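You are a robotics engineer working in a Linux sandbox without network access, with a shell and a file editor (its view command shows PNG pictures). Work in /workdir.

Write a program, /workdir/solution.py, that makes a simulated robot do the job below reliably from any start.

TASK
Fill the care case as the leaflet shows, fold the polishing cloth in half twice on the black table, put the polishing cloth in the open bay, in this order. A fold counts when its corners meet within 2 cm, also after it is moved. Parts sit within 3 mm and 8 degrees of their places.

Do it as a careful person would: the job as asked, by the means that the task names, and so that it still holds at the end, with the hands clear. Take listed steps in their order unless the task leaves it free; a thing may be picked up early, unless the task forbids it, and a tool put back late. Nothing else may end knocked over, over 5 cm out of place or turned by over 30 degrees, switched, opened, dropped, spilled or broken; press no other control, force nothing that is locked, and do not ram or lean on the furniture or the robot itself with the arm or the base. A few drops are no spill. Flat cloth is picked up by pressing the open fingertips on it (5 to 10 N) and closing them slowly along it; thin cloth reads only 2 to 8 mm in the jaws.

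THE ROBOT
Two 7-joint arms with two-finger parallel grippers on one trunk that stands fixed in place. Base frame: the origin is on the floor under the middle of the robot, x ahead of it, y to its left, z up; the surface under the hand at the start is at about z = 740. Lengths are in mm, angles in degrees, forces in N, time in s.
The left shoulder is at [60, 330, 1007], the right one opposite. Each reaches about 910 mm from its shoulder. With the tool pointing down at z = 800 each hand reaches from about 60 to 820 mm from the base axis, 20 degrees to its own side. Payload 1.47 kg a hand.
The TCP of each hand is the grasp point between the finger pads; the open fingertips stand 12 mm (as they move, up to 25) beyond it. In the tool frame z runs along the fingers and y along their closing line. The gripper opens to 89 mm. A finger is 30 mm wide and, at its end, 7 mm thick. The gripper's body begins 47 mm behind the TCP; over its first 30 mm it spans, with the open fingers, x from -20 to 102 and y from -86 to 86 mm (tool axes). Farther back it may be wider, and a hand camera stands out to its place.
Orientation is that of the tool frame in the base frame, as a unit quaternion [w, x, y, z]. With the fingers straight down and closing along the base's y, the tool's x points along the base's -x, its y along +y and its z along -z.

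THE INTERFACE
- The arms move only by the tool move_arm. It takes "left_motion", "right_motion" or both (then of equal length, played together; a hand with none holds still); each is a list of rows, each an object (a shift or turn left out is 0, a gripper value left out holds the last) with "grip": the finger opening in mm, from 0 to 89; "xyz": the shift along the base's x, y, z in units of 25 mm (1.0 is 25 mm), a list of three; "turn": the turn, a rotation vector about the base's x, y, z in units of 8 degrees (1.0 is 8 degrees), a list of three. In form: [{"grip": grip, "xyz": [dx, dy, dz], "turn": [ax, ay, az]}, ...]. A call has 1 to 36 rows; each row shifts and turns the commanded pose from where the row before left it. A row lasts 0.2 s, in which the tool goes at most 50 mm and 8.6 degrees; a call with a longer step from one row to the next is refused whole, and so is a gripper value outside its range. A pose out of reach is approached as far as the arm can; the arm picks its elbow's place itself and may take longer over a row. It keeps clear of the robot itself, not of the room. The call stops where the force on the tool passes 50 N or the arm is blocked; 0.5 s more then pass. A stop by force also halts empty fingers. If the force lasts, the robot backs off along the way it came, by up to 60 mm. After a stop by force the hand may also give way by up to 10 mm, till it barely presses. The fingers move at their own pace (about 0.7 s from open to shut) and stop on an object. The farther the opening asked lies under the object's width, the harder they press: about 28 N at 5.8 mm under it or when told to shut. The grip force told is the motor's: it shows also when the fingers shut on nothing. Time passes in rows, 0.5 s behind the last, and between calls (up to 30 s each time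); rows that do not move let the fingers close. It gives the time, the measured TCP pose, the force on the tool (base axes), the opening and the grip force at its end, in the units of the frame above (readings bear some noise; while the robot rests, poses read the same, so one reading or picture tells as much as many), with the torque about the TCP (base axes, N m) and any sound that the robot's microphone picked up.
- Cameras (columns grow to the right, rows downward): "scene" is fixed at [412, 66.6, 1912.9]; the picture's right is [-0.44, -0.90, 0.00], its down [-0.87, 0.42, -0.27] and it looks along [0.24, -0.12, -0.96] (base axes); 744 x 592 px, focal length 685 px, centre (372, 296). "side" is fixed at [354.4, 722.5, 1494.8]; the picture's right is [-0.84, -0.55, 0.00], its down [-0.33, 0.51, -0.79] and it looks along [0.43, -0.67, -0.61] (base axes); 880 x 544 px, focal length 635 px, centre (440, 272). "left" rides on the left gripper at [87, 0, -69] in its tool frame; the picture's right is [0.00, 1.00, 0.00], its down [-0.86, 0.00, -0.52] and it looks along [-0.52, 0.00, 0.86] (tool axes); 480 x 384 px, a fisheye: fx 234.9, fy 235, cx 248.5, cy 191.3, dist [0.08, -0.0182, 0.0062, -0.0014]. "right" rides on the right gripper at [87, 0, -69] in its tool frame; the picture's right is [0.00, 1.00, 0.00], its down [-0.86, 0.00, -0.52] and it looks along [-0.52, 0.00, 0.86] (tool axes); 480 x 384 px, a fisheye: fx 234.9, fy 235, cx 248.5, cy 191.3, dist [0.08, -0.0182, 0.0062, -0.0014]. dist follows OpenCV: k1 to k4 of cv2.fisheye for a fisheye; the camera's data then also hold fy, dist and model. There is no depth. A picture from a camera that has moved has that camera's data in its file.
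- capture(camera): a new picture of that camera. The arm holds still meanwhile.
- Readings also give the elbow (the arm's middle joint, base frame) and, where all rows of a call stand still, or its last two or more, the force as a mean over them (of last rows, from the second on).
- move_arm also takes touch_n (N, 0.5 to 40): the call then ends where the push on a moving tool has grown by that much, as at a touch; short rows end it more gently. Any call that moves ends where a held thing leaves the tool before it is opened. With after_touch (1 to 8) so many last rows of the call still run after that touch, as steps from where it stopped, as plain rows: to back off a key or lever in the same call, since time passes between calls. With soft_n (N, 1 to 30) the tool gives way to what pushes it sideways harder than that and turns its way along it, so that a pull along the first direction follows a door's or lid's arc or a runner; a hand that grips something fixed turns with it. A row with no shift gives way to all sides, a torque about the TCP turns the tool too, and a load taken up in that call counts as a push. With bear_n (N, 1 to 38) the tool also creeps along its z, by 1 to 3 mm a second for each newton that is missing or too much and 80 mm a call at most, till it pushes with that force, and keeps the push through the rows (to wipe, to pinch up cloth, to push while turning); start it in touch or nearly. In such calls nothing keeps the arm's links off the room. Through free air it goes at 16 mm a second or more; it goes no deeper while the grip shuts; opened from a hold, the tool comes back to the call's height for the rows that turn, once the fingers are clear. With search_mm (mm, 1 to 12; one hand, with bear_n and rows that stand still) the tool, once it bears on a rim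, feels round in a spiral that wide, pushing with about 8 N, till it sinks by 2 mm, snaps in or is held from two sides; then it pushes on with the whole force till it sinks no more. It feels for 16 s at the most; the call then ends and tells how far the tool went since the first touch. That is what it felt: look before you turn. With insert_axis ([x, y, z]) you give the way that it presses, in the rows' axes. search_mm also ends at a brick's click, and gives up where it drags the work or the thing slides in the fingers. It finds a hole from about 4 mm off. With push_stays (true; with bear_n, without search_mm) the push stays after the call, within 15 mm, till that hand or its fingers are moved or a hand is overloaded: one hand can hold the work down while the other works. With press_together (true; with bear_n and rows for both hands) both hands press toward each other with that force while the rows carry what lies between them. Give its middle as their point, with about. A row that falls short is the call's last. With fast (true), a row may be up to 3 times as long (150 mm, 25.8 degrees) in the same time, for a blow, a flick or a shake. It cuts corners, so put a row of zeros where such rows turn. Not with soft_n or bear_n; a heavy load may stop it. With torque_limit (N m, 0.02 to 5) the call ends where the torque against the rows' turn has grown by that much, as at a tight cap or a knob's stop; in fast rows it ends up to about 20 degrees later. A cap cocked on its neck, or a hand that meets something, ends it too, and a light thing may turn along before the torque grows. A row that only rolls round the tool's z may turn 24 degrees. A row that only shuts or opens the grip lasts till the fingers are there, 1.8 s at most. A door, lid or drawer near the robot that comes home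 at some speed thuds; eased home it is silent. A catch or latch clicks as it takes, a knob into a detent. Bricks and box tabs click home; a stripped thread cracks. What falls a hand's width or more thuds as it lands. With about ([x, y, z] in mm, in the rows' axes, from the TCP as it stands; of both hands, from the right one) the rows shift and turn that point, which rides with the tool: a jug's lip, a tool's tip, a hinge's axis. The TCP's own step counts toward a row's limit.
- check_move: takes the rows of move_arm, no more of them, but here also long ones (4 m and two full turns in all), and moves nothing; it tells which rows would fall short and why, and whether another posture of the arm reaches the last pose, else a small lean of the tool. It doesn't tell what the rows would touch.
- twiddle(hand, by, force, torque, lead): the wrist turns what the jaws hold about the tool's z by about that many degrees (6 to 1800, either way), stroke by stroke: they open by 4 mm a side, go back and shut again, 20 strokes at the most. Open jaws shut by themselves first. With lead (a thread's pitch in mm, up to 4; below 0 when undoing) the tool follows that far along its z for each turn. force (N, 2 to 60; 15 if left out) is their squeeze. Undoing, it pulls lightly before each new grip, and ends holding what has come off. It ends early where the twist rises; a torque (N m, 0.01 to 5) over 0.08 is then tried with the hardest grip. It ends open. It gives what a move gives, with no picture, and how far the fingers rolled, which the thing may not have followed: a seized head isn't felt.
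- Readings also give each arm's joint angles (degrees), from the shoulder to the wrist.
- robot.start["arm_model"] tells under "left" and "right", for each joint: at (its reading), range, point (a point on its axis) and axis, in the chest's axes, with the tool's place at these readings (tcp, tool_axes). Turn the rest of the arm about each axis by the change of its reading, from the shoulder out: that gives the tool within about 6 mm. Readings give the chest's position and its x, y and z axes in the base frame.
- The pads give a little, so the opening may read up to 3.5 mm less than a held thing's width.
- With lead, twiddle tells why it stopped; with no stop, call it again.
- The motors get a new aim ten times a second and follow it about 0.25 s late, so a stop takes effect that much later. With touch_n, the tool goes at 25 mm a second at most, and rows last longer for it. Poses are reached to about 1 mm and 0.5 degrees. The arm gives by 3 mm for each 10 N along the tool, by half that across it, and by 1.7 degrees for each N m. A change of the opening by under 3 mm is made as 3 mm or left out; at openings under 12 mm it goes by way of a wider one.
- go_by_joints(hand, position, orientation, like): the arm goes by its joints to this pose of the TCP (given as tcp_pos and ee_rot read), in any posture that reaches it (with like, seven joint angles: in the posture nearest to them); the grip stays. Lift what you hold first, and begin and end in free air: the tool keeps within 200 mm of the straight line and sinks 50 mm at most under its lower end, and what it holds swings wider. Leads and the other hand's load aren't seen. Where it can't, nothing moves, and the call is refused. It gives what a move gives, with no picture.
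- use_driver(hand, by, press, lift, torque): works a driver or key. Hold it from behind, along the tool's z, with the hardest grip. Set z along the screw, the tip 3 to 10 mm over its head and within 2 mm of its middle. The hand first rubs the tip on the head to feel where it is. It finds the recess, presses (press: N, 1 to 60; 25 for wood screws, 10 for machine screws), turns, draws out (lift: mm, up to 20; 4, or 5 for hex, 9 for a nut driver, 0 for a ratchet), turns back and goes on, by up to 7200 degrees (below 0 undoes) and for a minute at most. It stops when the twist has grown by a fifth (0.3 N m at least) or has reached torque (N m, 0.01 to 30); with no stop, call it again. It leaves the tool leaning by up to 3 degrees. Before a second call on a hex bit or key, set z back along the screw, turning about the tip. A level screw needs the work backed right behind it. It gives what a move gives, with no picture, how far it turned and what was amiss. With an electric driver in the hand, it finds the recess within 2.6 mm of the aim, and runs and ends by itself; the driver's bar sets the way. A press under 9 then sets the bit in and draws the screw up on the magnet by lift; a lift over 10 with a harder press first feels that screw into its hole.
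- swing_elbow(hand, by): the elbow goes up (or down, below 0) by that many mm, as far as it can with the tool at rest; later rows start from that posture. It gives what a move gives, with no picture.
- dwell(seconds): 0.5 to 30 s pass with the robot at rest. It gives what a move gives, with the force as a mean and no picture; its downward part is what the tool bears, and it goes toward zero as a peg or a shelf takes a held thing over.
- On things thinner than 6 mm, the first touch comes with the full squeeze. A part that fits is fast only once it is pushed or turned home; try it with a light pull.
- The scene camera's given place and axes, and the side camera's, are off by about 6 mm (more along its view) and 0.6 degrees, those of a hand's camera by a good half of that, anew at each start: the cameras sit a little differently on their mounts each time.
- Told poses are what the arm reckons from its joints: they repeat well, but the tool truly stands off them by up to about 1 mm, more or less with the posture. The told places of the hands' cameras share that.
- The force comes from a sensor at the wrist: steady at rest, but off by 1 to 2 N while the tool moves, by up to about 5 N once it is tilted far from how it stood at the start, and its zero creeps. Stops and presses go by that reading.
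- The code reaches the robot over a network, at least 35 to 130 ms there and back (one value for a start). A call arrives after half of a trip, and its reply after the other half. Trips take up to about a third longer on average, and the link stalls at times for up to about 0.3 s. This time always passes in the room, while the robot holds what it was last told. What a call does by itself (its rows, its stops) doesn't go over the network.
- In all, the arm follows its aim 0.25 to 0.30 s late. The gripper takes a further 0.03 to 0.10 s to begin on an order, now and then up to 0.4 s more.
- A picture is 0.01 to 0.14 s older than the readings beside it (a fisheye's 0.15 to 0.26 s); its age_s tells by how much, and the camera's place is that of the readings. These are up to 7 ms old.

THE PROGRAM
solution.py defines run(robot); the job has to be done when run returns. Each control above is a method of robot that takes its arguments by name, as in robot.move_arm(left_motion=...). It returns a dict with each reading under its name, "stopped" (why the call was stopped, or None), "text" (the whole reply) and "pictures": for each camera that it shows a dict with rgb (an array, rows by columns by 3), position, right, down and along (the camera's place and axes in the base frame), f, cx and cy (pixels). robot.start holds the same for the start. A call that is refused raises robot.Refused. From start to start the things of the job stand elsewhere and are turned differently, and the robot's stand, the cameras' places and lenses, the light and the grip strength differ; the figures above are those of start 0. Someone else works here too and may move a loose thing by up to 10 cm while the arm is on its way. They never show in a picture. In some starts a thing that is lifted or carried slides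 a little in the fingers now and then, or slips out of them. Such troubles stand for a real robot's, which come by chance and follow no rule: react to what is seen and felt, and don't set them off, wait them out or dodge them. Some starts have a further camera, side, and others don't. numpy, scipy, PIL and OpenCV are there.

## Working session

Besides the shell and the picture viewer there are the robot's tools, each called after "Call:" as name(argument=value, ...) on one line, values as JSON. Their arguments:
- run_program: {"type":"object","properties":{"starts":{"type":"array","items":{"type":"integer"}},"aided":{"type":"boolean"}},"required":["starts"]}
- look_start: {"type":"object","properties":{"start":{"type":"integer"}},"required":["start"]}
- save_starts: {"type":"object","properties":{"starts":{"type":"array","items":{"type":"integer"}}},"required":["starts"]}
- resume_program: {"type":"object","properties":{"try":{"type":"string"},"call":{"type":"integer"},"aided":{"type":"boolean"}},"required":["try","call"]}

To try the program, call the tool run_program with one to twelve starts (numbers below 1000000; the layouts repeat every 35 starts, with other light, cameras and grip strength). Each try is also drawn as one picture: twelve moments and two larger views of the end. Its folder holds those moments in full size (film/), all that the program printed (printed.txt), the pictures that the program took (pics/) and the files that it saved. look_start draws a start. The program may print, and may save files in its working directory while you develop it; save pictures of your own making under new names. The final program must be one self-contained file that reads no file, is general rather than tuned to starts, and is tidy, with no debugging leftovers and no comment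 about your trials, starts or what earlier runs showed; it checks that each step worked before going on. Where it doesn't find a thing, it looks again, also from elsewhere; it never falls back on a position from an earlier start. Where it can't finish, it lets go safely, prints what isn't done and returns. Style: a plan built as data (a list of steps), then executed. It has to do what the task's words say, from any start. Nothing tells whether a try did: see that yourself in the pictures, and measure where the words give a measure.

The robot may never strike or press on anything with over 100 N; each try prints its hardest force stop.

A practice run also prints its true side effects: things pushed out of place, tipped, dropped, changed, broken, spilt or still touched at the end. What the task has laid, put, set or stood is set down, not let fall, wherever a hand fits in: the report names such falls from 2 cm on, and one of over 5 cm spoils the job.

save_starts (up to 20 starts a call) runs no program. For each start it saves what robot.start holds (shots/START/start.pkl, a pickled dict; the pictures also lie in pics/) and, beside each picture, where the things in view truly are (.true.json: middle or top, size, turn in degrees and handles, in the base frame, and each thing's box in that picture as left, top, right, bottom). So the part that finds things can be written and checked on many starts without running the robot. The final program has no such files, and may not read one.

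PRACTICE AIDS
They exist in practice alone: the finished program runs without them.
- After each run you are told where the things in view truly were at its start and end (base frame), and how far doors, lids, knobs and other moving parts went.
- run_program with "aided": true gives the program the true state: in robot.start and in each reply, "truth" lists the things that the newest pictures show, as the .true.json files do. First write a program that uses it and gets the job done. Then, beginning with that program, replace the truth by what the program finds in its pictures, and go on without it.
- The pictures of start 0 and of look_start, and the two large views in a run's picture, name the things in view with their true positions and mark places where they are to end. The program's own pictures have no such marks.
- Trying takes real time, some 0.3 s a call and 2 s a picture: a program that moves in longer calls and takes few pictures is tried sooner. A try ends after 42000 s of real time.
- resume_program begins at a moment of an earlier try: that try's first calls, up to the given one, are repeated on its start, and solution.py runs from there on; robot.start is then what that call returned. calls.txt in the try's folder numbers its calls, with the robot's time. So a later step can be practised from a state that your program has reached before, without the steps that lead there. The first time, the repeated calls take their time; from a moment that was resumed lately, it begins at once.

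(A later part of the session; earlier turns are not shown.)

View /workdir/runs/039_start265/film.png

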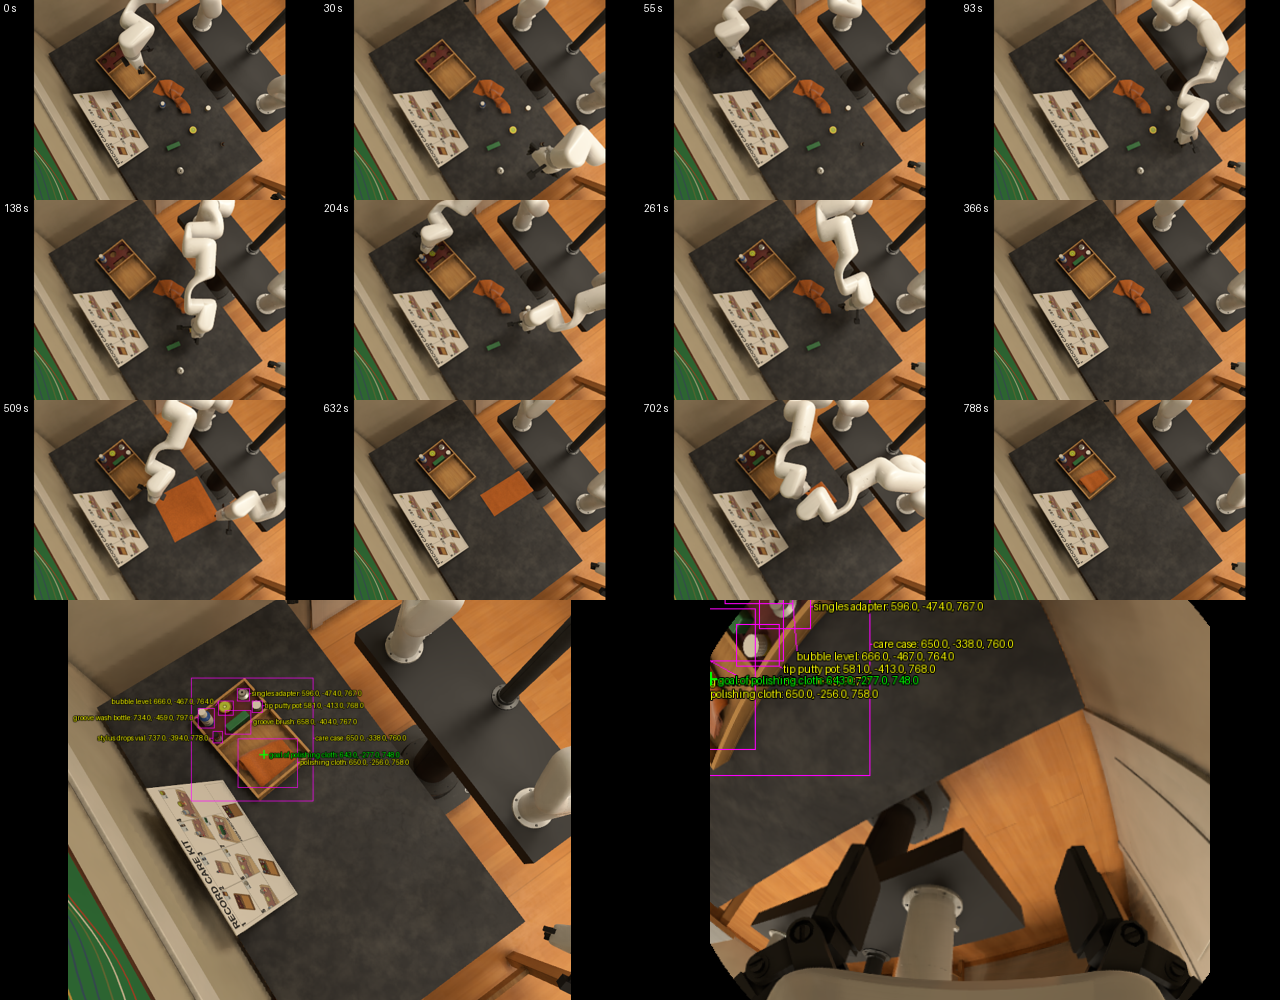

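```bash
cd /workdir; sed -n 1,232p src/f_cloth.py
```

```text
# ---------------------------------------------------------------- the cloth

CLOTH_Z = TABLE_Z + 1.0
CORNER_GAP, CORNER_FORCE, CORNER_DEPTH, CORNER_MARGIN = 44.0, 7.0, 38.0, 17.0
RIDGE_GAP, RIDGE_FORCE, RIDGE_LEAN = 44.0, 10.0, 22.0
HANG_Z = 1050.0
FINGER_END = 7.0
ONE_LAYER, FOUR_LAYERS = 3.3, 3.6
PATIENCE = 2
VIEW_DISTANCE = {1: 470.0, 2: 420.0, 4: 300.0}
OVERHANG, CLAMP_SPACING = 22.0, 120.0
CLAMP_LEANS = [(ahead, aside) for ahead in range(32, 7, -3) for aside in (0, 7, 12)]
FAIR_LEAN, GOOD_LEAN = 20, 29
FLAP_FALL, CLAMP_DRAG, LAY_HEIGHT, ARC_POWER, LAY_LEAN = 12.5, 12.0, 14.0, 1.5, 20


@dataclass(frozen=True)
class Hold:
    """A way to pinch a corner, the hand's bearing once the cloth hangs, and the way (along x) in which it is laid."""
    pose: Pose
    yaw: float
    way: float
    cost: float


@dataclass(frozen=True)
class Grasp:
    """Holds for both hands. Where they are in each other's way, one pinches first and then leans aside."""
    holds: dict
    spacing: float
    aside: dict


def jaw_pose(lower_tip, yaw, lean, gap):
    """The pose of a hand that leans along x and has its lower fingertip at a place."""
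    closing = np.array([np.cos(np.radians(lean[0])), 0.0, np.sin(np.radians(lean[0]))])
    return Pose.by_tip(lower_tip + closing * gap / 2, yaw, lean, gap).raised(FINGER_END * closing[2] + lean[1] / 8.0)


class Cloth:
    """Spreads, folds and stows the cloth."""

    def __init__(self, bench):
        self.bench, self.body = bench, bench.body
        self.seen = None
        self.expected, self.layers = None, 1
        self.doubtful = []
        self.patience, self.least_slack, self.pull_way = 0, np.inf, 1
        self.best_cover, self.idle_rounds = 0.0, 0
        self.eared_rounds, self.eared_hangs, self.strokes = 0, 0, 0
        self.lengths = None
        self.open_side, self.faces_edge = 1.0, False
        self.slides, self.stranded, self.overhang = 0, False, OVERHANG

    @cached_property
    def middle(self):
        """The middle of a free patch of table, left of the case, on which both hands can work the cloth."""
        room = self.bench.room
        first = np.array([room.near + 180.0, max(self.bench.things["case"][:, 1].max() + 235.0, 20.0)])
        places = first + np.array(list(itertools.product(range(0, 80, 10), range(0, 320, 10))))
        patch = Grid([10.0, 0.0], np.array([190.0, 215.0]), 10.0).xy.reshape(-1, 2)
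        intrusion = np.maximum(-room.off_leaflet(at(places[:, None] + patch, TABLE_Z)).min(1), 0.0)
        return places[np.argmin(6.0 * intrusion + 0.3 * np.abs(places - [440.0, 0.0]).sum(1))]

    @cached_property
    def hand(self):
        """The hand that clamps the cloth: the right one at the near edge; if the robot's stand is too close to that, the left."""
        return "right" if self.bench.room.near > STAND_FRONT + 65.0 else "left"

    @cached_property
    def lane(self):
        """The y of the strip of table that is as nearly between the arms as the case allows."""
        rim = self.bench.things["case"]
        return float(np.max(rim[rim[:, 0] < self.bench.room.near + 320.0, 1] + 90.0, initial=0.0))

    @property
    def edge(self):
        """The place at the table's edge where the cloth is clamped, facing the table. The folded cloth is worked in this frame."""
        room = self.bench.room
        if self.hand == "left":
            return Frame(np.array([room.near + 235.0, room.left]), -90.0)
        return Frame(np.array([room.near, self.lane]), 0.0)

    @property
    def bay(self):
        case = self.bench.room.case
        return Frame(case.to_room([0.0, BAY_Y]), case.yaw)

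    # -- looking

    def expect(self, xy, layers=1):
        """The cloth has been handled; the next look at it goes to this place, if one is known."""
        self.seen, self.expected, self.layers = None, xy, layers

    @property
    def sheet(self):
        self.seen = self.seen or self.survey()
        return self.seen

    def survey(self):
        """Look at the whole cloth with the right hand's camera."""
        body, room = self.body, self.bench.room
        for farther in (0.0, 40.0, 80.0, 120.0):
            if self.expected is None:
                outline, _ = find_cloth(self.bench.overlook(), room, cell=2.0)
                self.expected = self.middle if outline is None else box_around(outline)[0].xy
            floor = FLOOR_Z if room.case.outside(self.expected, CASE_HALF) < 0.0 else TABLE_Z
            level = floor + max(3.0, 1.6 * self.layers)
            body.park(["left"])
            view = body.look_from("right", body.viewpoint("right", at(self.expected, level), VIEW_DISTANCE[self.layers] + farther))
            outline, whole = find_cloth(view, room, level)
            if whole:
                return Sheet(view, outline)
            self.expect(None if outline is None else box_around(outline)[0].xy)
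        raise Trouble("the cloth is not wholly in view")

    @property
    def from_edge(self):
        return Sheet(self.sheet.view, self.edge.to_local(self.sheet.outline))

    @property
    def at_edge(self):
        return self.from_edge.tips[:, 0].min() < (8.0 if self.hand == "left" else -5.0)

    @property
    def corners(self):
        """The folded cloth's corners. An end that stands over the table's edge looks short, and is reckoned from the other."""
        corners = self.from_edge.vertices
        sides = corners[[0, 3]] - corners[1:3]
        seen = np.linalg.norm(sides, axis=1)
        if self.lengths is None or not self.at_edge:
            self.lengths = seen
        corners[[0, 3]] = corners[1:3] + sides * np.maximum(self.lengths / seen, 1.0)[:, None]
        return corners

    def lies_flat(self):
        """While smoothing still helps, less slack is put up with; a dog-ear only once it has outlasted many rounds."""
        if self.sheet.has_dog_ear and self.eared_rounds < 32:
            return False
        if self.patience:
            return np.abs(self.sheet.lacks).max() < 7.0 and abs(self.sheet.shear) < 6.0
        return misfit(self.sheet.whole_tips, [CLOTH, CLOTH[::-1]]) < 9.5

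    def lies_folded(self, sizes, play):
        """A fold that was found good is judged less strictly while the cloth has only been slid since.

        One that lies where it can't be slid is of no use.
        """
        if self.stranded:
            return False
        play += 8.0 * bool(self.slides)
        corners = self.corners if self.lengths is not None and self.at_edge else self.sheet.tips
        return misfit(corners, sizes + [size[::-1] for size in sizes]) < play

    def lies_halved(self):
        return self.lies_folded([size / [2, 1] + [-2.0, 3.0] for size in (CLOTH, CLOTH[::-1])], 14.0)

    def lies_quartered(self):
        return self.lies_folded([CLOTH / 2 - 2.0], 18.0)

    def owed_turn(self, layers):
        """The turn that brings the chosen end of the halved cloth, or the four corners of the folded one, toward the edge."""
        length, width = self.from_edge.sides[:2]
        if layers == 2 and width > length:
            return self.open_side * 90.0
        return 0.0 if self.faces_edge else 180.0

    def overhangs(self, layers):
        """Whether the cloth lies square before the edge, with one end standing evenly over it.

        A cloth that many slides have not set right is judged less and less strictly.
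        """
        room = self.bench.room
        room.near, room.left = [room.near, room.left] + find_edge(self.sheet.view, self.edge)
        if self.owed_turn(layers) or not (self.lies_halved() if layers == 2 else self.lies_quartered()):
            return False
        lacks = self.overhang + self.corners[[0, 3], 0]
        misses = np.abs([lacks.mean() / 5.0, np.ptp(lacks) / 8.0, self.corners[:, 1].mean() / 12.0])
        return misses.max() < 1.0 + 0.2 * max(self.slides - 4, 0)

    def lies_in_bay(self):
        return self.sheet.cover < 0.34 and self.bay.outside(self.sheet.centre, BAY_HALF / 2) < 0.0

    def clears_walls(self):
        return self.lies_in_bay() and self.bay.outside(self.sheet.outline, BAY_HALF).max() < 4.0

    # -- handling

    def rub(self, gap, stages, force):
        """Bear on the cloth while the hands go through stages, each an opening and the poses at its end."""
        poses, grips = {h: [self.body.aim[h]] for h in stages[0][1]}, [gap]
        for end_gap, ends in stages:
            begins, begin_gap = {h: p[-1] for h, p in poses.items()}, grips[-1]
            count = max(abs(end_gap - begin_gap) / 7.7, *(max(norm(p.pos[:2] - begins[h].pos[:2]) / 10.0,
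                                                              abs(p.yaw - begins[h].yaw) / 5.0) for h, p in ends.items()))
            for share in np.linspace(0.0, 1.0, int(np.clip(np.ceil(count), 2, 28 // len(stages))) + 1)[1:]:
                grips.append(begin_gap + share * (end_gap - begin_gap))
                for hand, end in ends.items():
                    poses[hand].append(begins[hand].toward(end.at_height(begins[hand].pos[2]), share))
        self.body.press({h: [p.raised(tip_length(g)) for p, g in zip(way + way[-1:] * 2, grips + grips[-1:] * 2)]
                         for h, way in poses.items()}, grips + grips[-1:] * 2, force)

    def pinch(self, poses, gap, force):
        """Press the open fingertips on the cloth, close them along it and lift a little."""
        body = self.body
        self.bench.approach(poses, gap, self.travel_height(poses))
        self.rub(gap, [(0.0, poses)], force)
        body.move({h: Pose.by_tip(p.tip(gap), p.yaw, p.lean).raised(20.0) for h, p in poses.items()}, speed=60.0, rest=2)
        if not all(self.holds(h) for h in poses):
            raise Trouble("the fingers closed without the cloth")

    def travel_height(self, poses):
        from_afar = any(norm(self.body.aim[h].pos[:2] - p.pos[:2]) > 100.0 for h, p in poses.items())
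        return CLEAR_Z if from_afar else TABLE_Z + 60.0

    def holds(self, hand):
        return 0.7 < self.body.gap(hand) < 22.0

    def carry(self, ways, speed, **options):
        """Take the fingertips along ways, each a list of places with the hand's bearing there."""
        return self.body.move({h: [self.body.reaching(h, tip, yaw) for tip, yaw in way] for h, way in ways.items()},
                              speed=speed, **options)

    def carry_both(self, stations, y, yaws, speed, leans=None, **options):
        """Take both hands side by side through stations, each an x, a height and a spacing."""
        stations = stations[:1] + [station for a, b in itertools.pairwise(stations) for station in np.linspace(a, b, 4)[1:]]
        return self.body.move({h: [self.body.reaching(h, [x, y + SIDE[h] * spacing / 2, z], yaws[h],
                                                      lean=leans[h] if leans else np.zeros(2))
                                   for x, z, spacing in stations] for h in HANDS}, speed=speed, **options)
```

```bash
cd /workdir; sed -n 470,860p src/f_cloth.py
```

```text
    def smooth(self):
        """Draw two corners outward, which takes the slack out."""
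        self.patience, self.least_slack = self.patience - 1, min(self.least_slack, self.sheet.slack)
        if self.draw(self.pulls()) and self.sheet.slack < self.least_slack - 3.0:
            self.patience = PATIENCE

    # -- folding it

    def halve(self):
        """Pinch the cloth's cross line at both ends, lift it so that the halves hang together, and lay it down.

        Shear sets the upper half off a little along the fold. For the near edge, the cloth will be turned so that the lower
        half, which goes round the outside of the second fold, is the longer one at the end that is carried over.
        """
        body = self.body
        tips = self.sheet.whole_tips
        depth = (sides_of(tips) + self.sheet.lacks)[0]
        middles = tips[:2].mean(0) - tips[2:].mean(0)
        square = across(self.sheet.vertices[1:3].mean(0) - self.sheet.vertices[[0, 3]].mean(0))
        line, spacing = 0.3 * unit(middles) + 0.7 * unit(square), norm(middles) - 32.0
        options = [self.bench.stances(h, at(tips.mean(0) + SIDE[h] * unit(line) * spacing / 2, CLOTH_Z),
                                      [(0, bearing(line)), (0, bearing(-line))], RIDGE_GAP) for h in HANDS]
        pairs = sorted(itertools.product(*(itertools.islice(o, 20) for o in options)),
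                       key=lambda pair: sum(norm(p.lean) ** 2 for p in pair))
        poses = next((dict(zip(HANDS, p)) for p in pairs if body.apart(dict(zip(HANDS, p)), RIDGE_GAP)), None)
        if poses is None:
            raise Trouble("the hands do not fit at the cloth's cross line")
        self.patience, self.least_slack, self.best_cover = PATIENCE, np.inf, 0.0
        self.open_side = 1.0 if self.hand == "left" or 0.6 * self.sheet.shear > 0.15 * (depth - CLOTH.mean()) else -1.0
        self.faces_edge = True
        self.pinch(poses, RIDGE_GAP, RIDGE_FORCE)
        x, y = self.middle
        leg, end = depth / 2 - 15.0, x - 70.0
        yaws = {h: poses[h].yaw + 90.0 - bearing(line) for h in HANDS}
        leans = {h: poses[h].lean + [RIDGE_LEAN, 0.0] for h in HANDS}

        def follow(stations, **options):
            self.carry_both([(end + s, TABLE_Z + z, spacing) for s, z in stations], y, yaws, 120.0, leans, **options)

        body.move({h: body.lifted(h, body.aim[h], leg + 5.0) for h in HANDS}, speed=120.0)
        follow([(215.0, leg + 25.0)], rest=2)
        follow([(200.0, leg + 2.0), (155.0, leg - 12.0), (110.0, leg - 42.0), (60.0, leg - 85.0), (15.0, 14.0), (0.0, 12.0)])
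        body.set_grip(HANDS, [26.0])
        follow([(-18.0, 20.0), (-48.0, 22.0), (-55.0, 80.0)])
        self.expect(np.array([end + 45.0, y]), 2)
        self.doubtful = []

    def slide(self, here, there, offsets, level):
        """Slide the folded cloth from one frame to another under the open fingertips, both equally low all the way."""
        body = self.body
        for lean, hand, offset in itertools.product(sorted(range(-18, 19, 6), key=abs), ("right", "left"), offsets):
            turns = 360.0 * round((body.outward(hand, here.xy) - offset - (here.yaw + there.yaw) / 2) / 360.0)
            start, end = (Pose.by_tip(at(frame.xy, level), frame.yaw + offset + turns, lean * heading(frame.yaw + offset), OPEN)
                          for frame in (here, there))
            if all(body.reaches(hand, pose) and body.spans(hand, pose.raised(25.0)) and self.bench.clearance(pose, OPEN) > 3.0
                   for pose in (start, start.toward(end, 0.5), end)):
                body.park([OTHER[hand]])
                self.bench.approach({hand: start}, OPEN)
                self.rub(OPEN, [(OPEN, {hand: end})], 4.0)
                body.rise([hand], level + 60.0)
                return
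        self.stranded = True
        raise Trouble("the folded cloth is out of reach")

    def slide_to_edge(self, layers):
        """First bring the folded cloth up to the edge and turn it, wholly on the table; then push its end out over the edge."""
        edge, corners, turn = self.edge, self.corners, self.owed_turn(layers)
        here = Frame(corners.mean(0), bearing(corners[0] - corners[3]) - 90.0)
        if turn or here.xy[0] > 380.0:
            reach, rim = norm(corners[0] - corners[2]) / 2, edge.to_local(self.bench.things["case"])
            y = np.max(rim[rim[:, 0] < 560.0, 1] + reach + 8.0, initial=0.0)
            there = Frame(np.array([reach + 5.0, y]), turn + 5.0 * np.sign(turn))
        else:
            there = Frame(np.array([norm(corners[[0, 3]].mean(0) - here.xy) - self.overhang, 0.0]), 0.0)
        here, there = edge.frame_in_room(here), edge.frame_in_room(there)
        lengthwise = (0.0, 180.0) if abs(turn) == 90.0 else (90.0, -90.0)
        self.slide(here, there, lengthwise if layers == 2 else (-45.0, 45.0, -135.0, 135.0), CLOTH_Z + layers)
        self.expect(there.xy, layers)
        self.lengths, self.faces_edge, self.slides = None if turn else self.lengths, True, self.slides + 1

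    def clamp_paths(self, grips, lean):
        """The poses and openings with which hands, each at a y and with a bearing, get at the overhanging end.

        The lower finger goes down before the end and comes up under it; then the upper one closes on it.
        """
        depth = min(32.0, OPEN * np.sin(np.radians(lean[0])) - 7.0)
        back = max(self.overhang - depth * np.tan(np.radians(lean[0])), 5.0)
        stages = [*((-self.overhang - 10.0, z, OPEN) for z in (6.0, -depth / 2, -depth)), (-back - 8.0, -depth, OPEN),
                  *np.linspace([-back, -depth, OPEN], [-5.0, 0.0, 57.0], 5),
                  *((-2.0, 0.0, gap) for gap in np.linspace(50.0, 15.0, 6)), (-3.0, 2.0, 7.0), (-4.0, 4.0, 0.0), (-4.0, 4.0, 0.0)]
        paths = {h: [Pose.by_tip([30.0, y, CLEAR_Z], yaw, [12.0, 0.0])]
                 + [jaw_pose(np.array([x, y, TABLE_Z + z]), yaw, lean, gap) for x, z, gap in stages] for h, (y, yaw) in grips.items()}
        return {h: list(map(self.edge.pose_in_room, path)) for h, path in paths.items()}, [gap for _, _, gap in stages]

    def clamp_lean(self, grips):
        """How far the hands can lean ahead at the table's edge, close as it is to the robot; zero if not far enough.

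        A lean to the left as well takes the left wrist away from its shoulder.
        """
        return next((lean for lean in CLAMP_LEANS if self.body.could(
            {h: [path[k] for k in (0, 1, 3, 5, -1)] for h, path in self.clamp_paths(grips, lean)[0].items()})), (0, 0))

    def clamp(self, choices, enough, thickness=0.0):
        """Clamp the overhanging end by its faces with the first choice of grips that can lean enough; return it and its lean.

        An end that feels too thin has a short lower half, and is to be pushed farther out.
        """
        body = self.body
        body.rise(HANDS, CLEAR_Z)
        body.park([h for h in HANDS if body.is_wound(h) or h not in choices[0]])
        lean, choice = max(((self.clamp_lean(grips), k) for k, grips in enumerate(choices)), key=lambda pair: min(pair[0][0], enough))
        if not any(lean):
            raise Trouble("no hand gets under the cloth at the table's edge")
        paths, gaps = self.clamp_paths(choices[choice], lean)
        body.move({h: path[0] for h, path in paths.items()}, grip=OPEN)
        body.move({h: path[1] for h, path in paths.items()}, speed=160.0)
        body.work({h: path[1:10] for h, path in paths.items()}, gaps[:9])
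        body.work({h: path[10:] for h, path in paths.items()}, gaps[9:])
        thin = self.overhang == OVERHANG and any(body.gap(h) < thickness for h in paths)
        if thin or not all(self.holds(h) for h in paths):
            body.work({h: path[:0:-1] for h, path in paths.items()}, gaps[::-1])
            self.overhang = OVERHANG + 10.0 * bool(thickness)
            raise Trouble("the fingers did not get all of the cloth's layers")
        self.lengths, self.slides = None, 0
        return choice, lean[0]

    def unclamp(self, hands, way):
        """Open a little and draw the fingers out from under the cloth's end, which falls flat that way."""
        body = self.body
        body.set_grip(hands, [26.0])
        body.move({h: [body.aim[h].shifted(at(along * way, up)) for along, up in ((20.0, 10.0), (24.0, 48.0))] for h in hands}, speed=80.0)
        body.rise(hands, CLEAR_Z)

    def quarter(self):
        """Clamp the halved cloth's near end, with both hands where they fit, and carry it over onto the far end."""
        body, edge, corners = self.body, self.edge, self.corners
        y, width = corners[[0, 3], 1].mean(), corners[0, 1] - corners[3, 1]
        length, flaps = (corners[1:3, 0] - corners[[0, 3], 0]).mean(), -corners[[0, 3], 0]
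        both = {h: (y + SIDE[h] * CLAMP_SPACING / 2, SIDE[h] * 90.0) for h in HANDS}
        alone = {self.hand: (y + 45.0 * self.open_side, 90.0)}
        choices = [both, alone] if self.hand == "right" else [alone]
        choice, lean = self.clamp(choices, FAIR_LEAN)
        grips = choices[choice]

        def poses(stations, lowest=0.0):
            """Each station is an x, a height, a lean, a shift along y, and by how much the left corner leads.

            The right hand stays above a lowest height where its camera has to pass over the parts; its end then falls farther.
            """
            return {h: [edge.pose_in_room(Pose.by_tip(np.add([x + lead * (place - y) / width, place + aside, TABLE_Z + z],
                                                             max(lowest * (h == "right") - z, 0.0) * np.array([-0.4, 0.0, 1.0])),
                                                      yaw - np.degrees(lead / width), [lean, 0.0]))
                        for x, z, lean, aside, lead in stations] for h, (place, yaw) in grips.items()}

        height, lying = length / 2 - OVERHANG + 8.0, edge.to_room(corners[1:3].mean(0))
        drawn = np.clip(lying @ [1.0, 0.5] - 600.0, 6.0, height - 44.0)
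        start = -4.0 - drawn
        backs = [poses([(start, 8.0, lean, 0.0, 0.0)]) for lean in (min(lean, 20.0), 14.0, 8.0)]
        body.move(next(filter(body.could, backs), backs[-1]), speed=60.0, rest=2)
        if not all(self.holds(h) for h in grips):
            raise Trouble("the fingers closed without the cloth")
        top = start + height - 10.0
        body.move(poses([(start + 22.0, 32.0, 14.0, 0.0, 0.0), (top, height, 3.0, 0.0, 0.0)]), speed=100.0, rest=2)
        far = self.far_end(lying, top + 40.0)
        dragged_in = np.clip((corners[1:3, 0] - far[:, 0]).mean() - drawn - CLAMP_DRAG, 0.0, 15.0)
        left, right = far[:, 0] - flaps - dragged_in - FLAP_FALL
        goal, aside, lead = (left + right) / 2, far[:, 1].mean() - y, left - right
        lean = next((-lean for lean in range(LAY_LEAN, -20, -2)
                     if all(body.spans(h, way[0]) for h, way in poses([(goal + 24.0, 62.0, -lean, aside, lead)]).items())), 20.0)
        angles = np.linspace(0.0, np.pi / 2, 9)[1:]
        arc = [(top + on * (goal - top), LAY_HEIGHT + up * (height - LAY_HEIGHT), 3.0 + on * (lean - 3.0), min(3.0 * on, 1.0) * aside, on * lead)
               for on, up in np.abs([np.sin(angles), np.cos(angles)]).T ** (2.0 / ARC_POWER)]
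        onward = arc[-3:] + [(goal + 24.0, LAY_HEIGHT + 10.0, lean, aside, lead)]
        lowest = next((z for z in LAY_HEIGHT + np.arange(0.0, 30.0, 4.0) if self.bench.is_clear(poses(onward, z)[self.hand], 26.0)), 44.0)
        self.faces_edge = False
        body.move(poses(arc, lowest), speed=80.0)
        self.unclamp(list(grips), heading(edge.yaw))
        self.expect(edge.to_room(far.mean(0) - [75.0, 0.0]), 4)

    def far_end(self, about, beyond):
        """The left and right corner of the end that lies on the table about a place, while the other end is held up."""
        body = self.body
        if self.hand == "right":
            view = body.look("right")
        else:
            view = body.look_from("right", body.viewpoint("right", at(about - 60.0 * heading(body.outward("right", about)), TABLE_Z), 340.0))
            body.park(["right"])
        outline, _ = find_cloth(view, self.bench.room, TABLE_Z + 3.0)
        outline = np.zeros((0, 2)) if outline is None else self.edge.to_local(outline)
        if (outline[:, 0] > beyond).sum() < 200:
            raise Trouble("the cloth's far end is not in view")
        return Sheet(view, outline[outline[:, 0] > beyond]).vertices[1:3]

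    # -- stowing it

    def landings(self, aside):
        """The best way to draw the cloth over a wall into the bay with the camera to either side, the better one first.

        Each is the hand's bearing at the table's edge, the way in which it draws, and its poses on that way.
        """
        body, hand, options = self.body, self.hand, []
        slope = [(-200.0, RIM_Z + 160.0), (-190.0, RIM_Z + 100.0), (-150.0, RIM_Z + 35.0), (-105.0, RIM_Z - 5.0),
                 (-60.0, FLOOR_Z + 14.0), (0.0, FLOOR_Z + 13.0)]
        for turn, side, lean in itertools.product((0.0, 90.0, 180.0), (90.0, 90.0 + SIDE[hand] * 180.0), range(-15, 26, 5)):
            way = heading(self.bay.yaw + turn)
            tip = at(self.bay.xy + 44.0 * way + aside * across(-way), FLOOR_Z + 13.0)
            out = body.outward(hand, tip)
            yaw = out + wrap(bearing(-way) + side - out)
            last = body.reaching(hand, tip + [0.0, 0.0, 30.0], yaw, lean=-lean * way).raised(-30.0)
            path = [body.lifted(hand, last.shifted(at(along * way, 0.0)), z - tip[2]) for along, z in slope]
            if (abs(yaw - out) < ROLL_RANGE and last.lean @ heading(out) < 26.0 and all(body.spans(hand, pose) for pose in path)
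                    and min(self.bench.clearance(pose, 5.0) for pose in path) > 3.0
                    and min(self.bench.clearance(pose, 26.0) for pose in (last, last.shifted(at(20.0 * way, 10.0)))) > 3.0):
                cost = abs(last.lean @ way + 22.0) + abs(last.lean @ across(way)) + abs(yaw - side - self.edge.yaw) / 40.0
                options.append((cost, side, way, path))
        if not options:
            raise Trouble("the hand does not fit into the bay")
        options.sort(key=lambda option: option[0])
        return [next(option[1:] for option in options if option[1] == side) for side in dict.fromkeys(option[1] for option in options)]

    def stow(self):
        """Clamp the folded cloth by its loose corners, draw it over the case's wall into the bay and leave it there."""
        body, hand, corners = self.body, self.hand, self.corners
        y = corners[3, 1] + 35.0 if self.open_side > 0.0 else corners[0, 1] - 35.0
        self.bench.check_case()
        landings = self.landings(y - corners[[0, 3], 1].mean())
        side, way, path = landings[self.clamp([{hand: (y, side)} for side, _, _ in landings], GOOD_LEAN, FOUR_LAYERS)[0]]
        hanging = Pose.by_tip(self.edge.to_local(body.aim[hand].tip()) + [90.0, 0.0, 135.0], side, [12.0, 0.0])
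        body.move({hand: self.edge.pose_in_room(hanging)}, speed=120.0, rest=2)
        if not self.holds(hand):
            raise Trouble("the fingers closed without the cloth")
        lifted = body.aim[hand].raised(RIM_Z + 220.0 - body.aim[hand].tip()[2])
        above = body.reaching(hand, at(self.bay.xy, RIM_Z + 220.0), path[0].yaw)
        body.move({hand: lifted}, speed=160.0)
        if not body.could({hand: [above, *path]}):
            body.unwind(hand, lifted)
        body.move({hand: [above, path[0]]}, speed=160.0)
        body.move({hand: path[1:]}, speed=80.0)
        if not self.holds(hand):
            raise Trouble("the cloth left the fingers")
        self.unclamp([hand], way)
        self.expect(self.bay.xy, 4)

    def centre_in_bay(self):
        """Slide the cloth to the bay's middle, square to its walls."""
        here = self.sheet.frame
        there = Frame(self.bay.xy, here.yaw + wrap(self.bay.yaw - here.yaw, 90.0))
        self.slide(here, there, (-45.0, 45.0, -135.0, 135.0), FLOOR_Z + 8.0)
        self.expect(there.xy, 4)
```

```bash
cd /workdir; ls runs/039_start265/pics/*.png | tail -12; ls runs/039_start265 runs/039_start265/film; python - <<'E'
import cv2,glob,numpy as np
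fs=sorted(glob.glob('runs/039_start265/pics/*.png'))[-9:]
ims=[]
for f in fs:
    im=cv2.resize(cv2.imread(f),(480,384)); cv2.putText(im,f.split('/')[-1],(5,20),0,0.6,(0,255,0),2); ims.append(im)
cv2.imwrite('view/m265.png',np.vstack([np.hstack(ims[i:i+3]) for i in (0,3,6)]))
E
cat src/g_plan.py; ls exp | tr '\n' ' '
```

```text
runs/039_start265/pics/336_right.png
runs/039_start265/pics/344_right.png
runs/039_start265/pics/357_scene.png
runs/039_start265/pics/359_right.png
runs/039_start265/pics/367_right.png
runs/039_start265/pics/376_right.png
runs/039_start265/pics/388_right.png
runs/039_start265/pics/398_right.png
runs/039_start265/pics/405_right.png
runs/039_start265/pics/414_right.png
runs/039_start265/pics/416_right.png
runs/039_start265/pics/434_right.png
runs/039_start265:
calls.txt
film
film.png
pics
printed.txt
solution.py

runs/039_start265/film:
00_0s.png
01_30s.png
02_55s.png
03_93s.png
04_138s.png
05_204s.png
06_261s.png
07_366s.png
08_509s.png
09_632s.png
10_702s.png
11_788s.png


# ---------------------------------------------------------------- the plan

@dataclass(frozen=True)
class Step:
    """Work that is done until its check holds, so many times at most.

    A chained step starts from what the step before it achieved; if that is lost, the plan goes back to it.
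    """
    name: str
    work: Callable
    check: Callable
    tries: int
    let_go: Callable
    chained: bool = False


def make_plan(bench):
    kit, cloth = Kit(bench), Cloth(bench)
    kit_step, cloth_step = partial(Step, let_go=kit.let_go), partial(Step, let_go=cloth.let_go, chained=True)
    return [
        kit_step("find the case", bench.find_case, lambda: bench.room is not None, 3),
        kit_step("find the parts", kit.take_stock, lambda: bool(kit.places), 2),
        *(kit_step(f"seat the {part.name}", partial(kit.advance, part), partial(kit.is_seated, part), 20) for part in PARTS),
        cloth_step("spread the cloth", cloth.open_out, cloth.lies_flat, 55, chained=False),
        cloth_step("fold the cloth", cloth.halve, cloth.lies_halved, 6),
        cloth_step("slide the halved cloth to the edge", partial(cloth.slide_to_edge, 2), partial(cloth.overhangs, 2), 14),
        cloth_step("fold the cloth again", cloth.quarter, cloth.lies_quartered, 5),
        cloth_step("slide the folded cloth to the edge", partial(cloth.slide_to_edge, 4), partial(cloth.overhangs, 4), 14),
        cloth_step("put the cloth in the bay", cloth.stow, cloth.lies_in_bay, 5),
        cloth_step("draw the cloth off the bay's walls", cloth.centre_in_bay, cloth.clears_walls, 2)]


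def attempt(action, name, *remedies):
    """The action's result. After a trouble it is false, and the remedies are tried till one of them gets through."""
    try:
        return action()
    except Exception as trouble:
        print(f"{name}: {trouble}")
    if remedies:
        attempt(remedies[0], "letting go", *remedies[1:])
    return False


def execute(plan):
    """Carry out the steps in their order. Returns those that are not done."""
    def do(action, step):
        return attempt(action, step.name, step.let_go, step.let_go)

    tries_left, i = [step.tries for step in plan], 0
    while i < len(plan):
        step = plan[i]
        if do(step.check, step):
            i += 1
        elif not tries_left[i]:
            break
        elif step.chained and not do(plan[i - 1].check, plan[i - 1]):
            i -= 1
        else:
            tries_left[i] -= 1
            do(step.work, step)
    return plan[i:]


def run(robot):
    bench = Bench(robot)
    left_over = execute(make_plan(bench))
    attempt(bench.body.park, "take the hands away", bench.body.park)
    print("Not done: " + "; ".join(step.name for step in left_over) if left_over else "All done.")
cl.py cl2.py cl3.py cl4.py cl5.py cl6.py clean_031.py clean_036.py clean_039.py e1.py e10.py e11.py e12.py e13.py e14.py e15.py e16.py e17.py e18.py e2.py e3.py e4.py e5.py e6.py e7.py e8.py e9.py lib.py old10_b_body.py old10_c_sight.py old10_e_parts.py old10_f_cloth.py old10_g_plan.py old11_a_base.py old11_b_body.py old11_c_sight.py old11_d_bench.py old11_e_parts.py old11_f_cloth.py old11_g_plan.py old12_a_base.py old12_b_body.py old12_c_sight.py old12_c_sight2.py old12_d_bench.py old12_e_parts.py old12_f_cloth.py old12_g_plan.py old13_a_base.py old13_b_body.py old13_c_sight.py old13_c_sight2.py old13_d_bench.py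 old13_e_parts.py old13_f_cloth.py old13_g_plan.py old14_f_cloth.py old_cloth.py old_cloth2.py old_cloth3.py old_cloth4.py old_cloth5.py old_cloth6.py old_cloth7.py old_cloth8.py old_cloth9.py old_parts.py old_parts7.py old_parts8.py old_parts9.py old_sight2.py old_sight2_9.py old_sight7.py p1.py p2.py p3.py p4.py p5.py sol015.py solution_run030_or_later_logging.py v20.py v22.py v23.py v24.py 
```

View /workdir/view/m265.png

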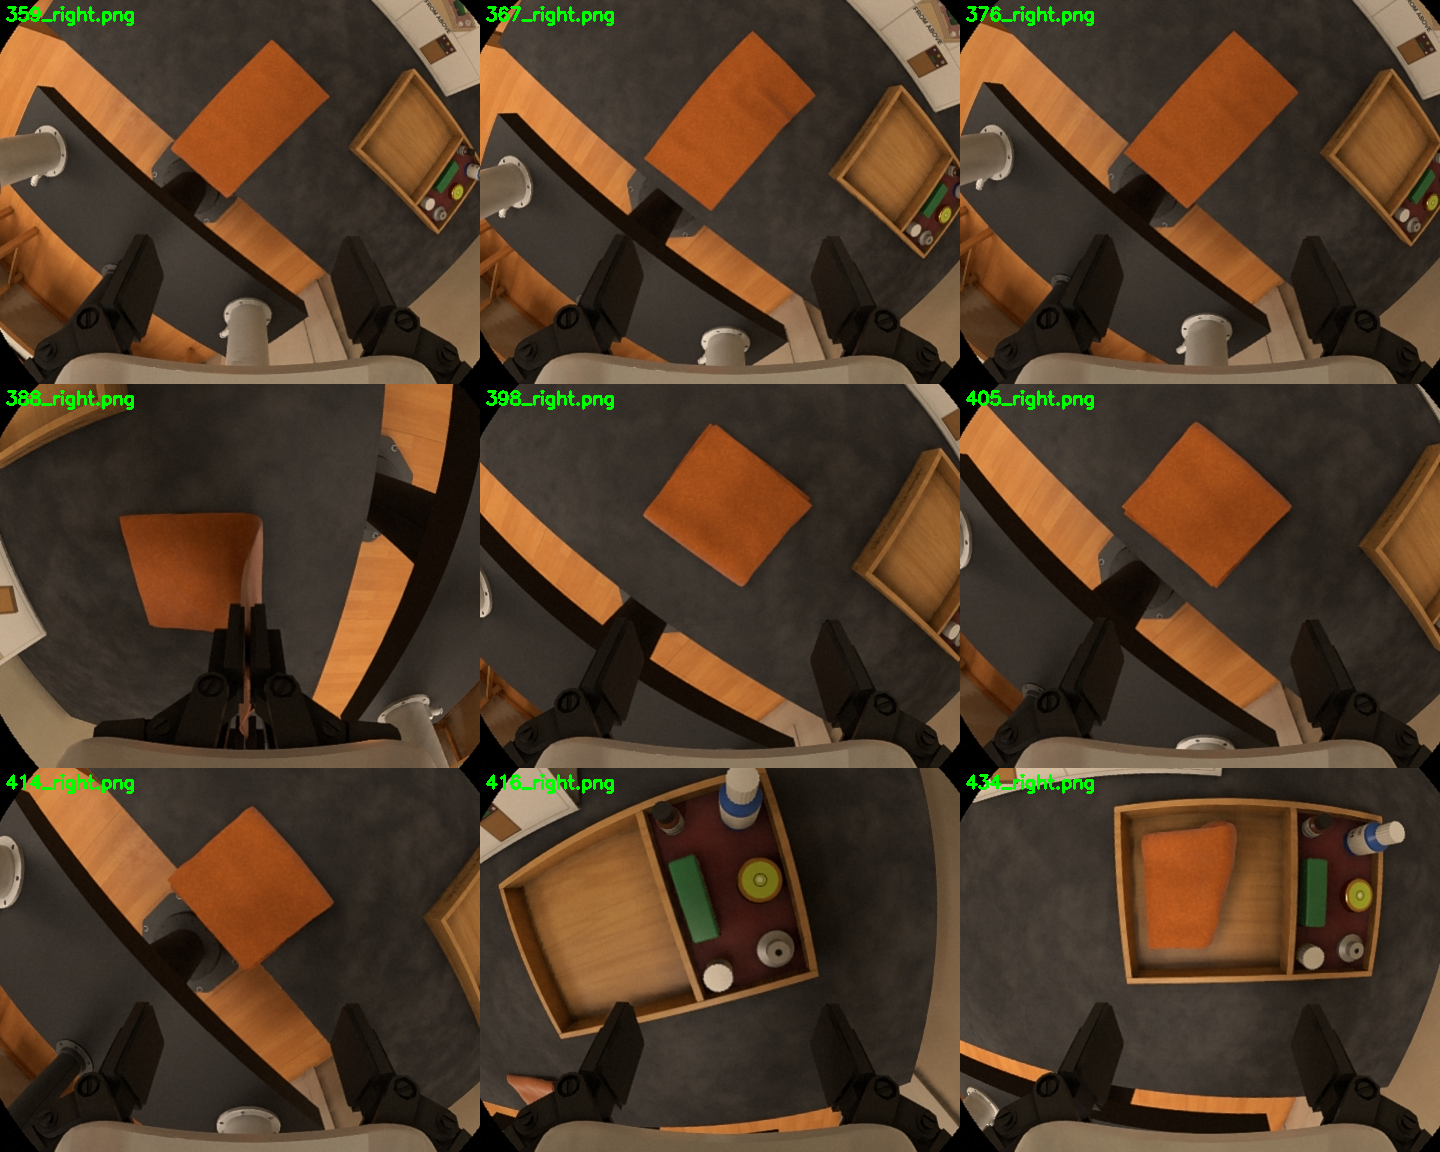

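```bash
cd /workdir; cat src/b_body.py
```

```text
# ---------------------------------------------------------------- the robot

ROW_TIME = 0.2
MOST_ROWS = 36
WRIST_BACK, WRIST_OUT = 247.0, 76.0
ARM_FOLDED, ARM_SPAN = 220.0, 634.0
ROLL_RANGE = 150.0
CAMERA_AT = np.array([87.0, 0.0, -69.0])
STAND_FRONT = 160.0
USUAL_POSTURE = [10.0, -10.0, -10.0, 125.0, 0.0, 65.0, 0.0]


def hand_boxes(gap):
    """The gripper, its camera and the wrist as boxes in the tool frame: lower and upper corners."""
    tip, inner, link = tip_length(gap), gap / 2, 53.0 + 0.4 * gap
    jaw = [[(-15, inner, tip - 8), (15, inner + 7, tip)],
           [(-15, inner, tip - 42), (15, inner + 13, tip - 8)],
           [(-14, inner, -42), (14, (inner + 21 + link) / 2, tip - 42)],
           [(-14, inner, -75), (14, link, -42)]]
    mirrored = [[(a[0], -b[1], a[2]), (b[0], -a[1], b[2])] for a, b in jaw]
    return np.array(jaw + mirrored + [[(-24, -50, -70), (24, 50, -45)], [(-36, -50, -150), (36, 50, -70)],
                                      [(-56, -17, -125), (-32, 17, -78)], [(70, -16, -102), (111, 16, -62)],
                                      [(36, -10, -135), (90, 10, -85)], [(-46, -46, -300), (46, 46, -150)]], float)


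def hand_points(pose, gap):
    """Points all over the hand at this pose."""
    boxes = hand_boxes(gap)
    shares = np.array(list(itertools.product([0.0, 0.5, 1.0], repeat=3)))
    return pose.pos + (boxes[:, :1] + shares * (boxes[:, 1:] - boxes[:, :1])).reshape(-1, 3) @ pose.axes.T


def hand_clearance(pose, gap, points):
    """How near the hand at this pose comes to any of these points."""
    local = (points - pose.pos) @ pose.axes
    local = local[np.abs(local[:, :2]).max(1) < 150.0]
    boxes = hand_boxes(gap)[:, :, None]
    beyond = np.maximum(boxes[:, 0] - local, local - boxes[:, 1])
    return float((np.linalg.norm(np.maximum(beyond, 0.0), axis=-1) + np.minimum(beyond.max(-1), 0.0)).min(initial=40.0))


def wrist_at(pose):
    return pose.pos - WRIST_BACK * pose.axes[:, 2]


class Body:
    """Both arms and the cameras. It keeps track of the commanded poses, as rows are relative."""

    def __init__(self, robot):
        self.robot = robot
        self.now = robot.start
        chest = np.array(self.now["chest position"])
        self.shoulder = {h: chest + robot.start["arm_model"][h]["point"][0] for h in HANDS}
        self.mount = {h: np.zeros(6) for h in HANDS}
        self.unreached = {h: [] for h in HANDS}
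        self.aim = {}
        for hand in HANDS:
            roll = SIDE[hand] * self.now[hand + "_joint angles"][6]
            self.aim[hand] = self.measured(hand, self.outward(hand, self.now[hand + "_tcp_pos"]) + roll)

    def measured(self, hand, yaw_near=None):
        w, x, y, z = self.now[hand + "_ee_rot"]
        yaw_near = self.aim[hand].yaw if yaw_near is None else yaw_near
        return Pose.of(self.now[hand + "_tcp_pos"], Rotation.from_quat([x, y, z, w]), yaw_near)

    def gap(self, hand):
        return self.now[hand + "_finger_gap"]

    @property
    def slipped(self):
        return "left the tool" in (self.now["stopped"] or "")

    def force(self, hand):
        return np.array(self.now[hand + "_force"])

    def outward(self, hand, xy):
        """The bearing from the shoulder to a place; the wrist rolls about equally far to both sides of it."""
        return bearing(np.asarray(xy)[:2] - self.shoulder[hand][:2])

    def stretch(self, hand, pose):
        """How far the wrist is from the shoulder at this pose."""
        finger, span = pose.axes[:, 2], wrist_at(pose) - self.shoulder[hand]
        along = span @ finger
        return float(np.hypot(along, norm(span - along * finger) - WRIST_OUT))

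    def spans(self, hand, pose, spare=0.0):
        return ARM_FOLDED + spare <= self.stretch(hand, pose) <= ARM_SPAN - spare

    def reaches(self, hand, pose):
        """Whether the arm gets there without a joint at its end and without its wrist bending over backward.

        Places of the wrist at which the arm has twice fallen short are kept away from.
        """
        out, wrist = self.outward(hand, pose.pos), wrist_at(pose)
        most_lean = max(12.0, (norm((pose.pos - self.shoulder[hand])[:2]) - 480.0) / 5.0)
        return (abs(pose.yaw - out) <= ROLL_RANGE and pose.lean @ heading(out) <= most_lean
                and SIDE[hand] * wrist[1] > -240.0 and self.spans(hand, pose)
                and sum(norm(wrist - place) < 60.0 for place in self.unreached[hand]) < 2)

    def _least_lean(self, hand, pose_at):
        poses = (pose_at(lean) for lean in sorted(range(-30, 50), key=abs))
        return next((pose for pose in poses if self.spans(hand, pose, 4.0)), None) or pose_at(40.0)

    def reaching(self, hand, tip, yaw, gap=0.0, lean=(0.0, 0.0)):
        """The pose that brings the fingertips to a place, leaning outward or inward no more than it must."""
        out = heading(self.outward(hand, tip))
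        return self._least_lean(hand, lambda more: Pose.by_tip(tip, yaw, lean + more * out, gap))

    def lifted(self, hand, pose, by):
        """The pose with its fingertips higher, leaning further only where the arm is too short for that."""
        if self.spans(hand, pose.raised(by)):
            return pose.raised(by)
        return self.reaching(hand, pose.tip() + [0.0, 0.0, by], pose.yaw, lean=pose.lean)

    def apart(self, poses, gap=40.0):
        """Whether both hands and forearms have room at these poses."""
        wrists = {h: wrist_at(p)[:2] for h, p in poses.items()}
        for hand in HANDS:
            forearm = np.linspace(self.shoulder[hand][:2], wrists[hand] - WRIST_OUT * heading(
                self.outward(hand, wrists[hand])), 30)
            if np.linalg.norm(forearm - wrists[OTHER[hand]], axis=1).min() < 172.0:
                return False
        return hand_clearance(poses["left"], gap, hand_points(poses["right"], gap)) > 8.0

    def could(self, paths):
        """Whether the robot itself reckons that the arms get through these poses from where they stand."""
        reply = self.robot.check_move(**{h + "_motion": [self._row(a, b, None) for a, b in zip([self.aim[h]] + p, p)]
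                                         for h, p in paths.items()})
        return "fall short" not in reply["text"]

    def look(self, camera):
        view = View(self.robot.capture(camera=camera)["pictures"][camera])
        return view.remounted(self.mount[camera]) if camera in HANDS else view

    def send(self, rows, **options):
        self.now = self.robot.move_arm(**{hand + "_motion": r for hand, r in rows.items()}, **options)
        return self.now["stopped"]

    def set_grip(self, hands, openings, **options):
        """Work the fingers through a list of openings, one to a row, while the arms stand."""
        hands = [hands] if isinstance(hands, str) else hands
        return self.send({h: [{"grip": float(g)} for g in np.atleast_1d(openings)] for h in hands}, **options)

    def _spaced(self, paths, speed):
        """Cut paths of equally many poses into rows, with a soft start and a soft end."""
        turn_rate = max(speed, 240.0) / 240.0 * 7.8
        legs = [max(max(norm(b.pos - a.pos) / (speed * ROW_TIME), 1e-3,
                        np.hypot(b.yaw - a.yaw, norm(b.lean - a.lean)) / turn_rate)
                    for a, b in pairs) for pairs in zip(*(itertools.pairwise(p) for p in paths.values()))]
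        marks = np.concatenate([[0.0], np.cumsum(legs)])
        soft_in, soft_out = ([0.5], [0.5, 0.15]) if speed > 80.0 else ([], [])
        steps = soft_in + [1.0] * max(int(np.ceil(marks[-1] - sum(soft_in + soft_out))), int(speed <= 80.0)) + soft_out
        places = np.interp(np.cumsum(steps) / sum(steps) * marks[-1], marks, np.arange(len(marks)))
        whole = np.minimum(places.astype(int), len(legs) - 1)
        return {hand: [path[0]] + [path[i].toward(path[i + 1], place - i) for i, place in zip(whole, places)]
                for hand, path in paths.items()}

    def move(self, paths, speed=240.0, grip=None, rest=0, **options):
        """Take one or both hands through their poses. Returns whether a touch ended the move."""
        paths = {h: [self.aim[h]] + (p if isinstance(p, list) else [p]) for h, p in paths.items()}
        poses = {h: p[1:] + [p[-1]] * rest for h, p in self._spaced(paths, speed).items()}
        count = len(next(iter(poses.values())))
        return any(self._play({h: p[first:first + MOST_ROWS] for h, p in poses.items()}, [grip] * MOST_ROWS,
                              **options, **({"fast": True} if speed > 240.0 else {}))
                   for first in range(0, count, MOST_ROWS))

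    def press(self, poses, grips, force):
        """Play one pose and one opening to a row while the fingertips bear on what is under them."""
        self._play({h: [self.aim[h]] * 4 + [q.shifted(self.aim[h].pos - p[0].pos) for q in p] for h, p in poses.items()},
                   [grips[0]] * 4 + list(grips), bear_n=force)

    def work(self, poses, grips):
        """Play one pose and one opening to a row."""
        self._play(poses, list(grips))

    def _play(self, poses, grips, **options):
        stopped = self.send({h: [self._row(a, b, g) for a, b, g in zip([self.aim[h]] + p, p, grips)]
                             for h, p in poses.items()}, **options)
        touched = "as was asked" in (stopped or "")
        short = [h for h, p in poses.items() if "out of reach" in self.now["text"] and self._off(h, p[-1]) > 6.0]
        for hand in short:
            self.unreached[hand].append(wrist_at(poses[hand][-1]))
        for hand, path in poses.items():
            begin, end = self.aim[hand], path[-1]
            actual = self.measured(hand, min(path, key=lambda pose: self._off(hand, pose)).yaw)
            if touched:
                line = end.pos - begin.pos
                self.aim[hand] = begin.toward(end, (actual.pos - begin.pos) @ line / max(line @ line, 1e-6))
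            elif stopped or short:
                self.aim[hand] = actual
            elif "bear_n" in options:
                finger = end.axes[:, 2]
                self.aim[hand] = end.shifted(((actual.pos - end.pos) @ finger + 0.3 * options["bear_n"]) * finger)
            else:
                free = norm(self.force(hand)) < 3.0
                self.aim[hand] = actual if free and self._off(hand, end) > 3.5 else end
        if short or (stopped and not touched):
            raise Trouble(stopped or "an arm fell short of its aim")
        return touched

    def _off(self, hand, pose):
        actual = self.measured(hand)
        return max(norm(actual.pos - pose.pos), 2.0 * np.degrees((actual.rot * pose.rot.inv()).magnitude()))

    @staticmethod
    def _row(a, b, grip):
        row = {"xyz": ((b.pos - a.pos) / 25.0).tolist(),
               "turn": ((b.rot * a.rot.inv()).as_rotvec(degrees=True) / 8.0).tolist()}
        return row if grip is None else {**row, "grip": float(grip)}

    def trim(self, hand, pose, within=0.6):
        """Take out what is left between the measured pose and the wanted one, unless something holds the hand back."""
        for _ in range(2):
            if self._off(hand, pose) < within or (self._off(hand, pose) > 3.0 and norm(self.force(hand)) > 4.0):
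                break
            self.send({hand: [self._row(self.measured(hand), pose, None), {}]})
        self.aim[hand] = pose

    def rise(self, hands, height):
        """Lift the fingertips straight up to a height, where they are below it."""
        lifts = {h: height - self.aim[h].tip()[2] for h in hands}
        if max(lifts.values()) > 1.0:
            self.move({h: self.lifted(h, self.aim[h], max(by, 0.0)) for h, by in lifts.items()})

    def park(self, hands=HANDS):
        """Take the hands out to the sides, where they hide nothing, with the arms in their usual posture."""
        rests = {h: Pose(np.array([330.0, SIDE[h] * 570.0, 980.0]), SIDE[h] * 30.0) for h in hands}
        away = {h: p for h, p in rests.items() if self._off(h, p) > 5.0}
        if away:
            self.rise(away, 900.0)
            self.move(away)
        for hand in filter(self.is_wound, hands):
            self.unwind(hand, rests[hand])

    def is_wound(self, hand):
        """Whether the arm has drifted far from its usual posture."""
        joints = self.now[hand + "_joint angles"]
        return joints[5] < 10.0 or abs(joints[2]) > 40.0 or abs(joints[4]) > 25.0

    def unwind(self, hand, pose):
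        """Go to a pose by the joints, into the usual posture."""
        x, y, z, w = pose.rot.as_quat()
        try:
            self.now = self.robot.go_by_joints(hand=hand, position=pose.pos.tolist(), orientation=[w, x, y, z],
                                               like=USUAL_POSTURE)
        except self.robot.Refused:
            return
        self.aim[hand] = self.measured(hand, pose.yaw)

    def viewpoint(self, hand, target, distance, yaw=None):
        """A pose from which the hand's camera has the target midway between the fingertips and the picture's top."""
        out = self.outward(hand, target)
        sight = np.array([-np.sin(np.radians(15.0)), 0.0, np.cos(np.radians(15.0))])
        yaw, plumb = (out, 15.0) if yaw is None else (yaw, 0.0)

        def pose_at(lean):
            pose = Pose(np.asarray(target, float), yaw, (plumb + lean) * heading(out))
            return pose.shifted(-pose.axes @ (distance * sight + CAMERA_AT))

        return self._least_lean(hand, pose_at)

    def look_from(self, hand, pose):
        self.rise([hand], min(pose.tip()[2], 880.0))
        self.move({hand: pose}, grip=OPEN, rest=int(self._off(hand, pose) > 5.0))
        return self.look(hand)
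```

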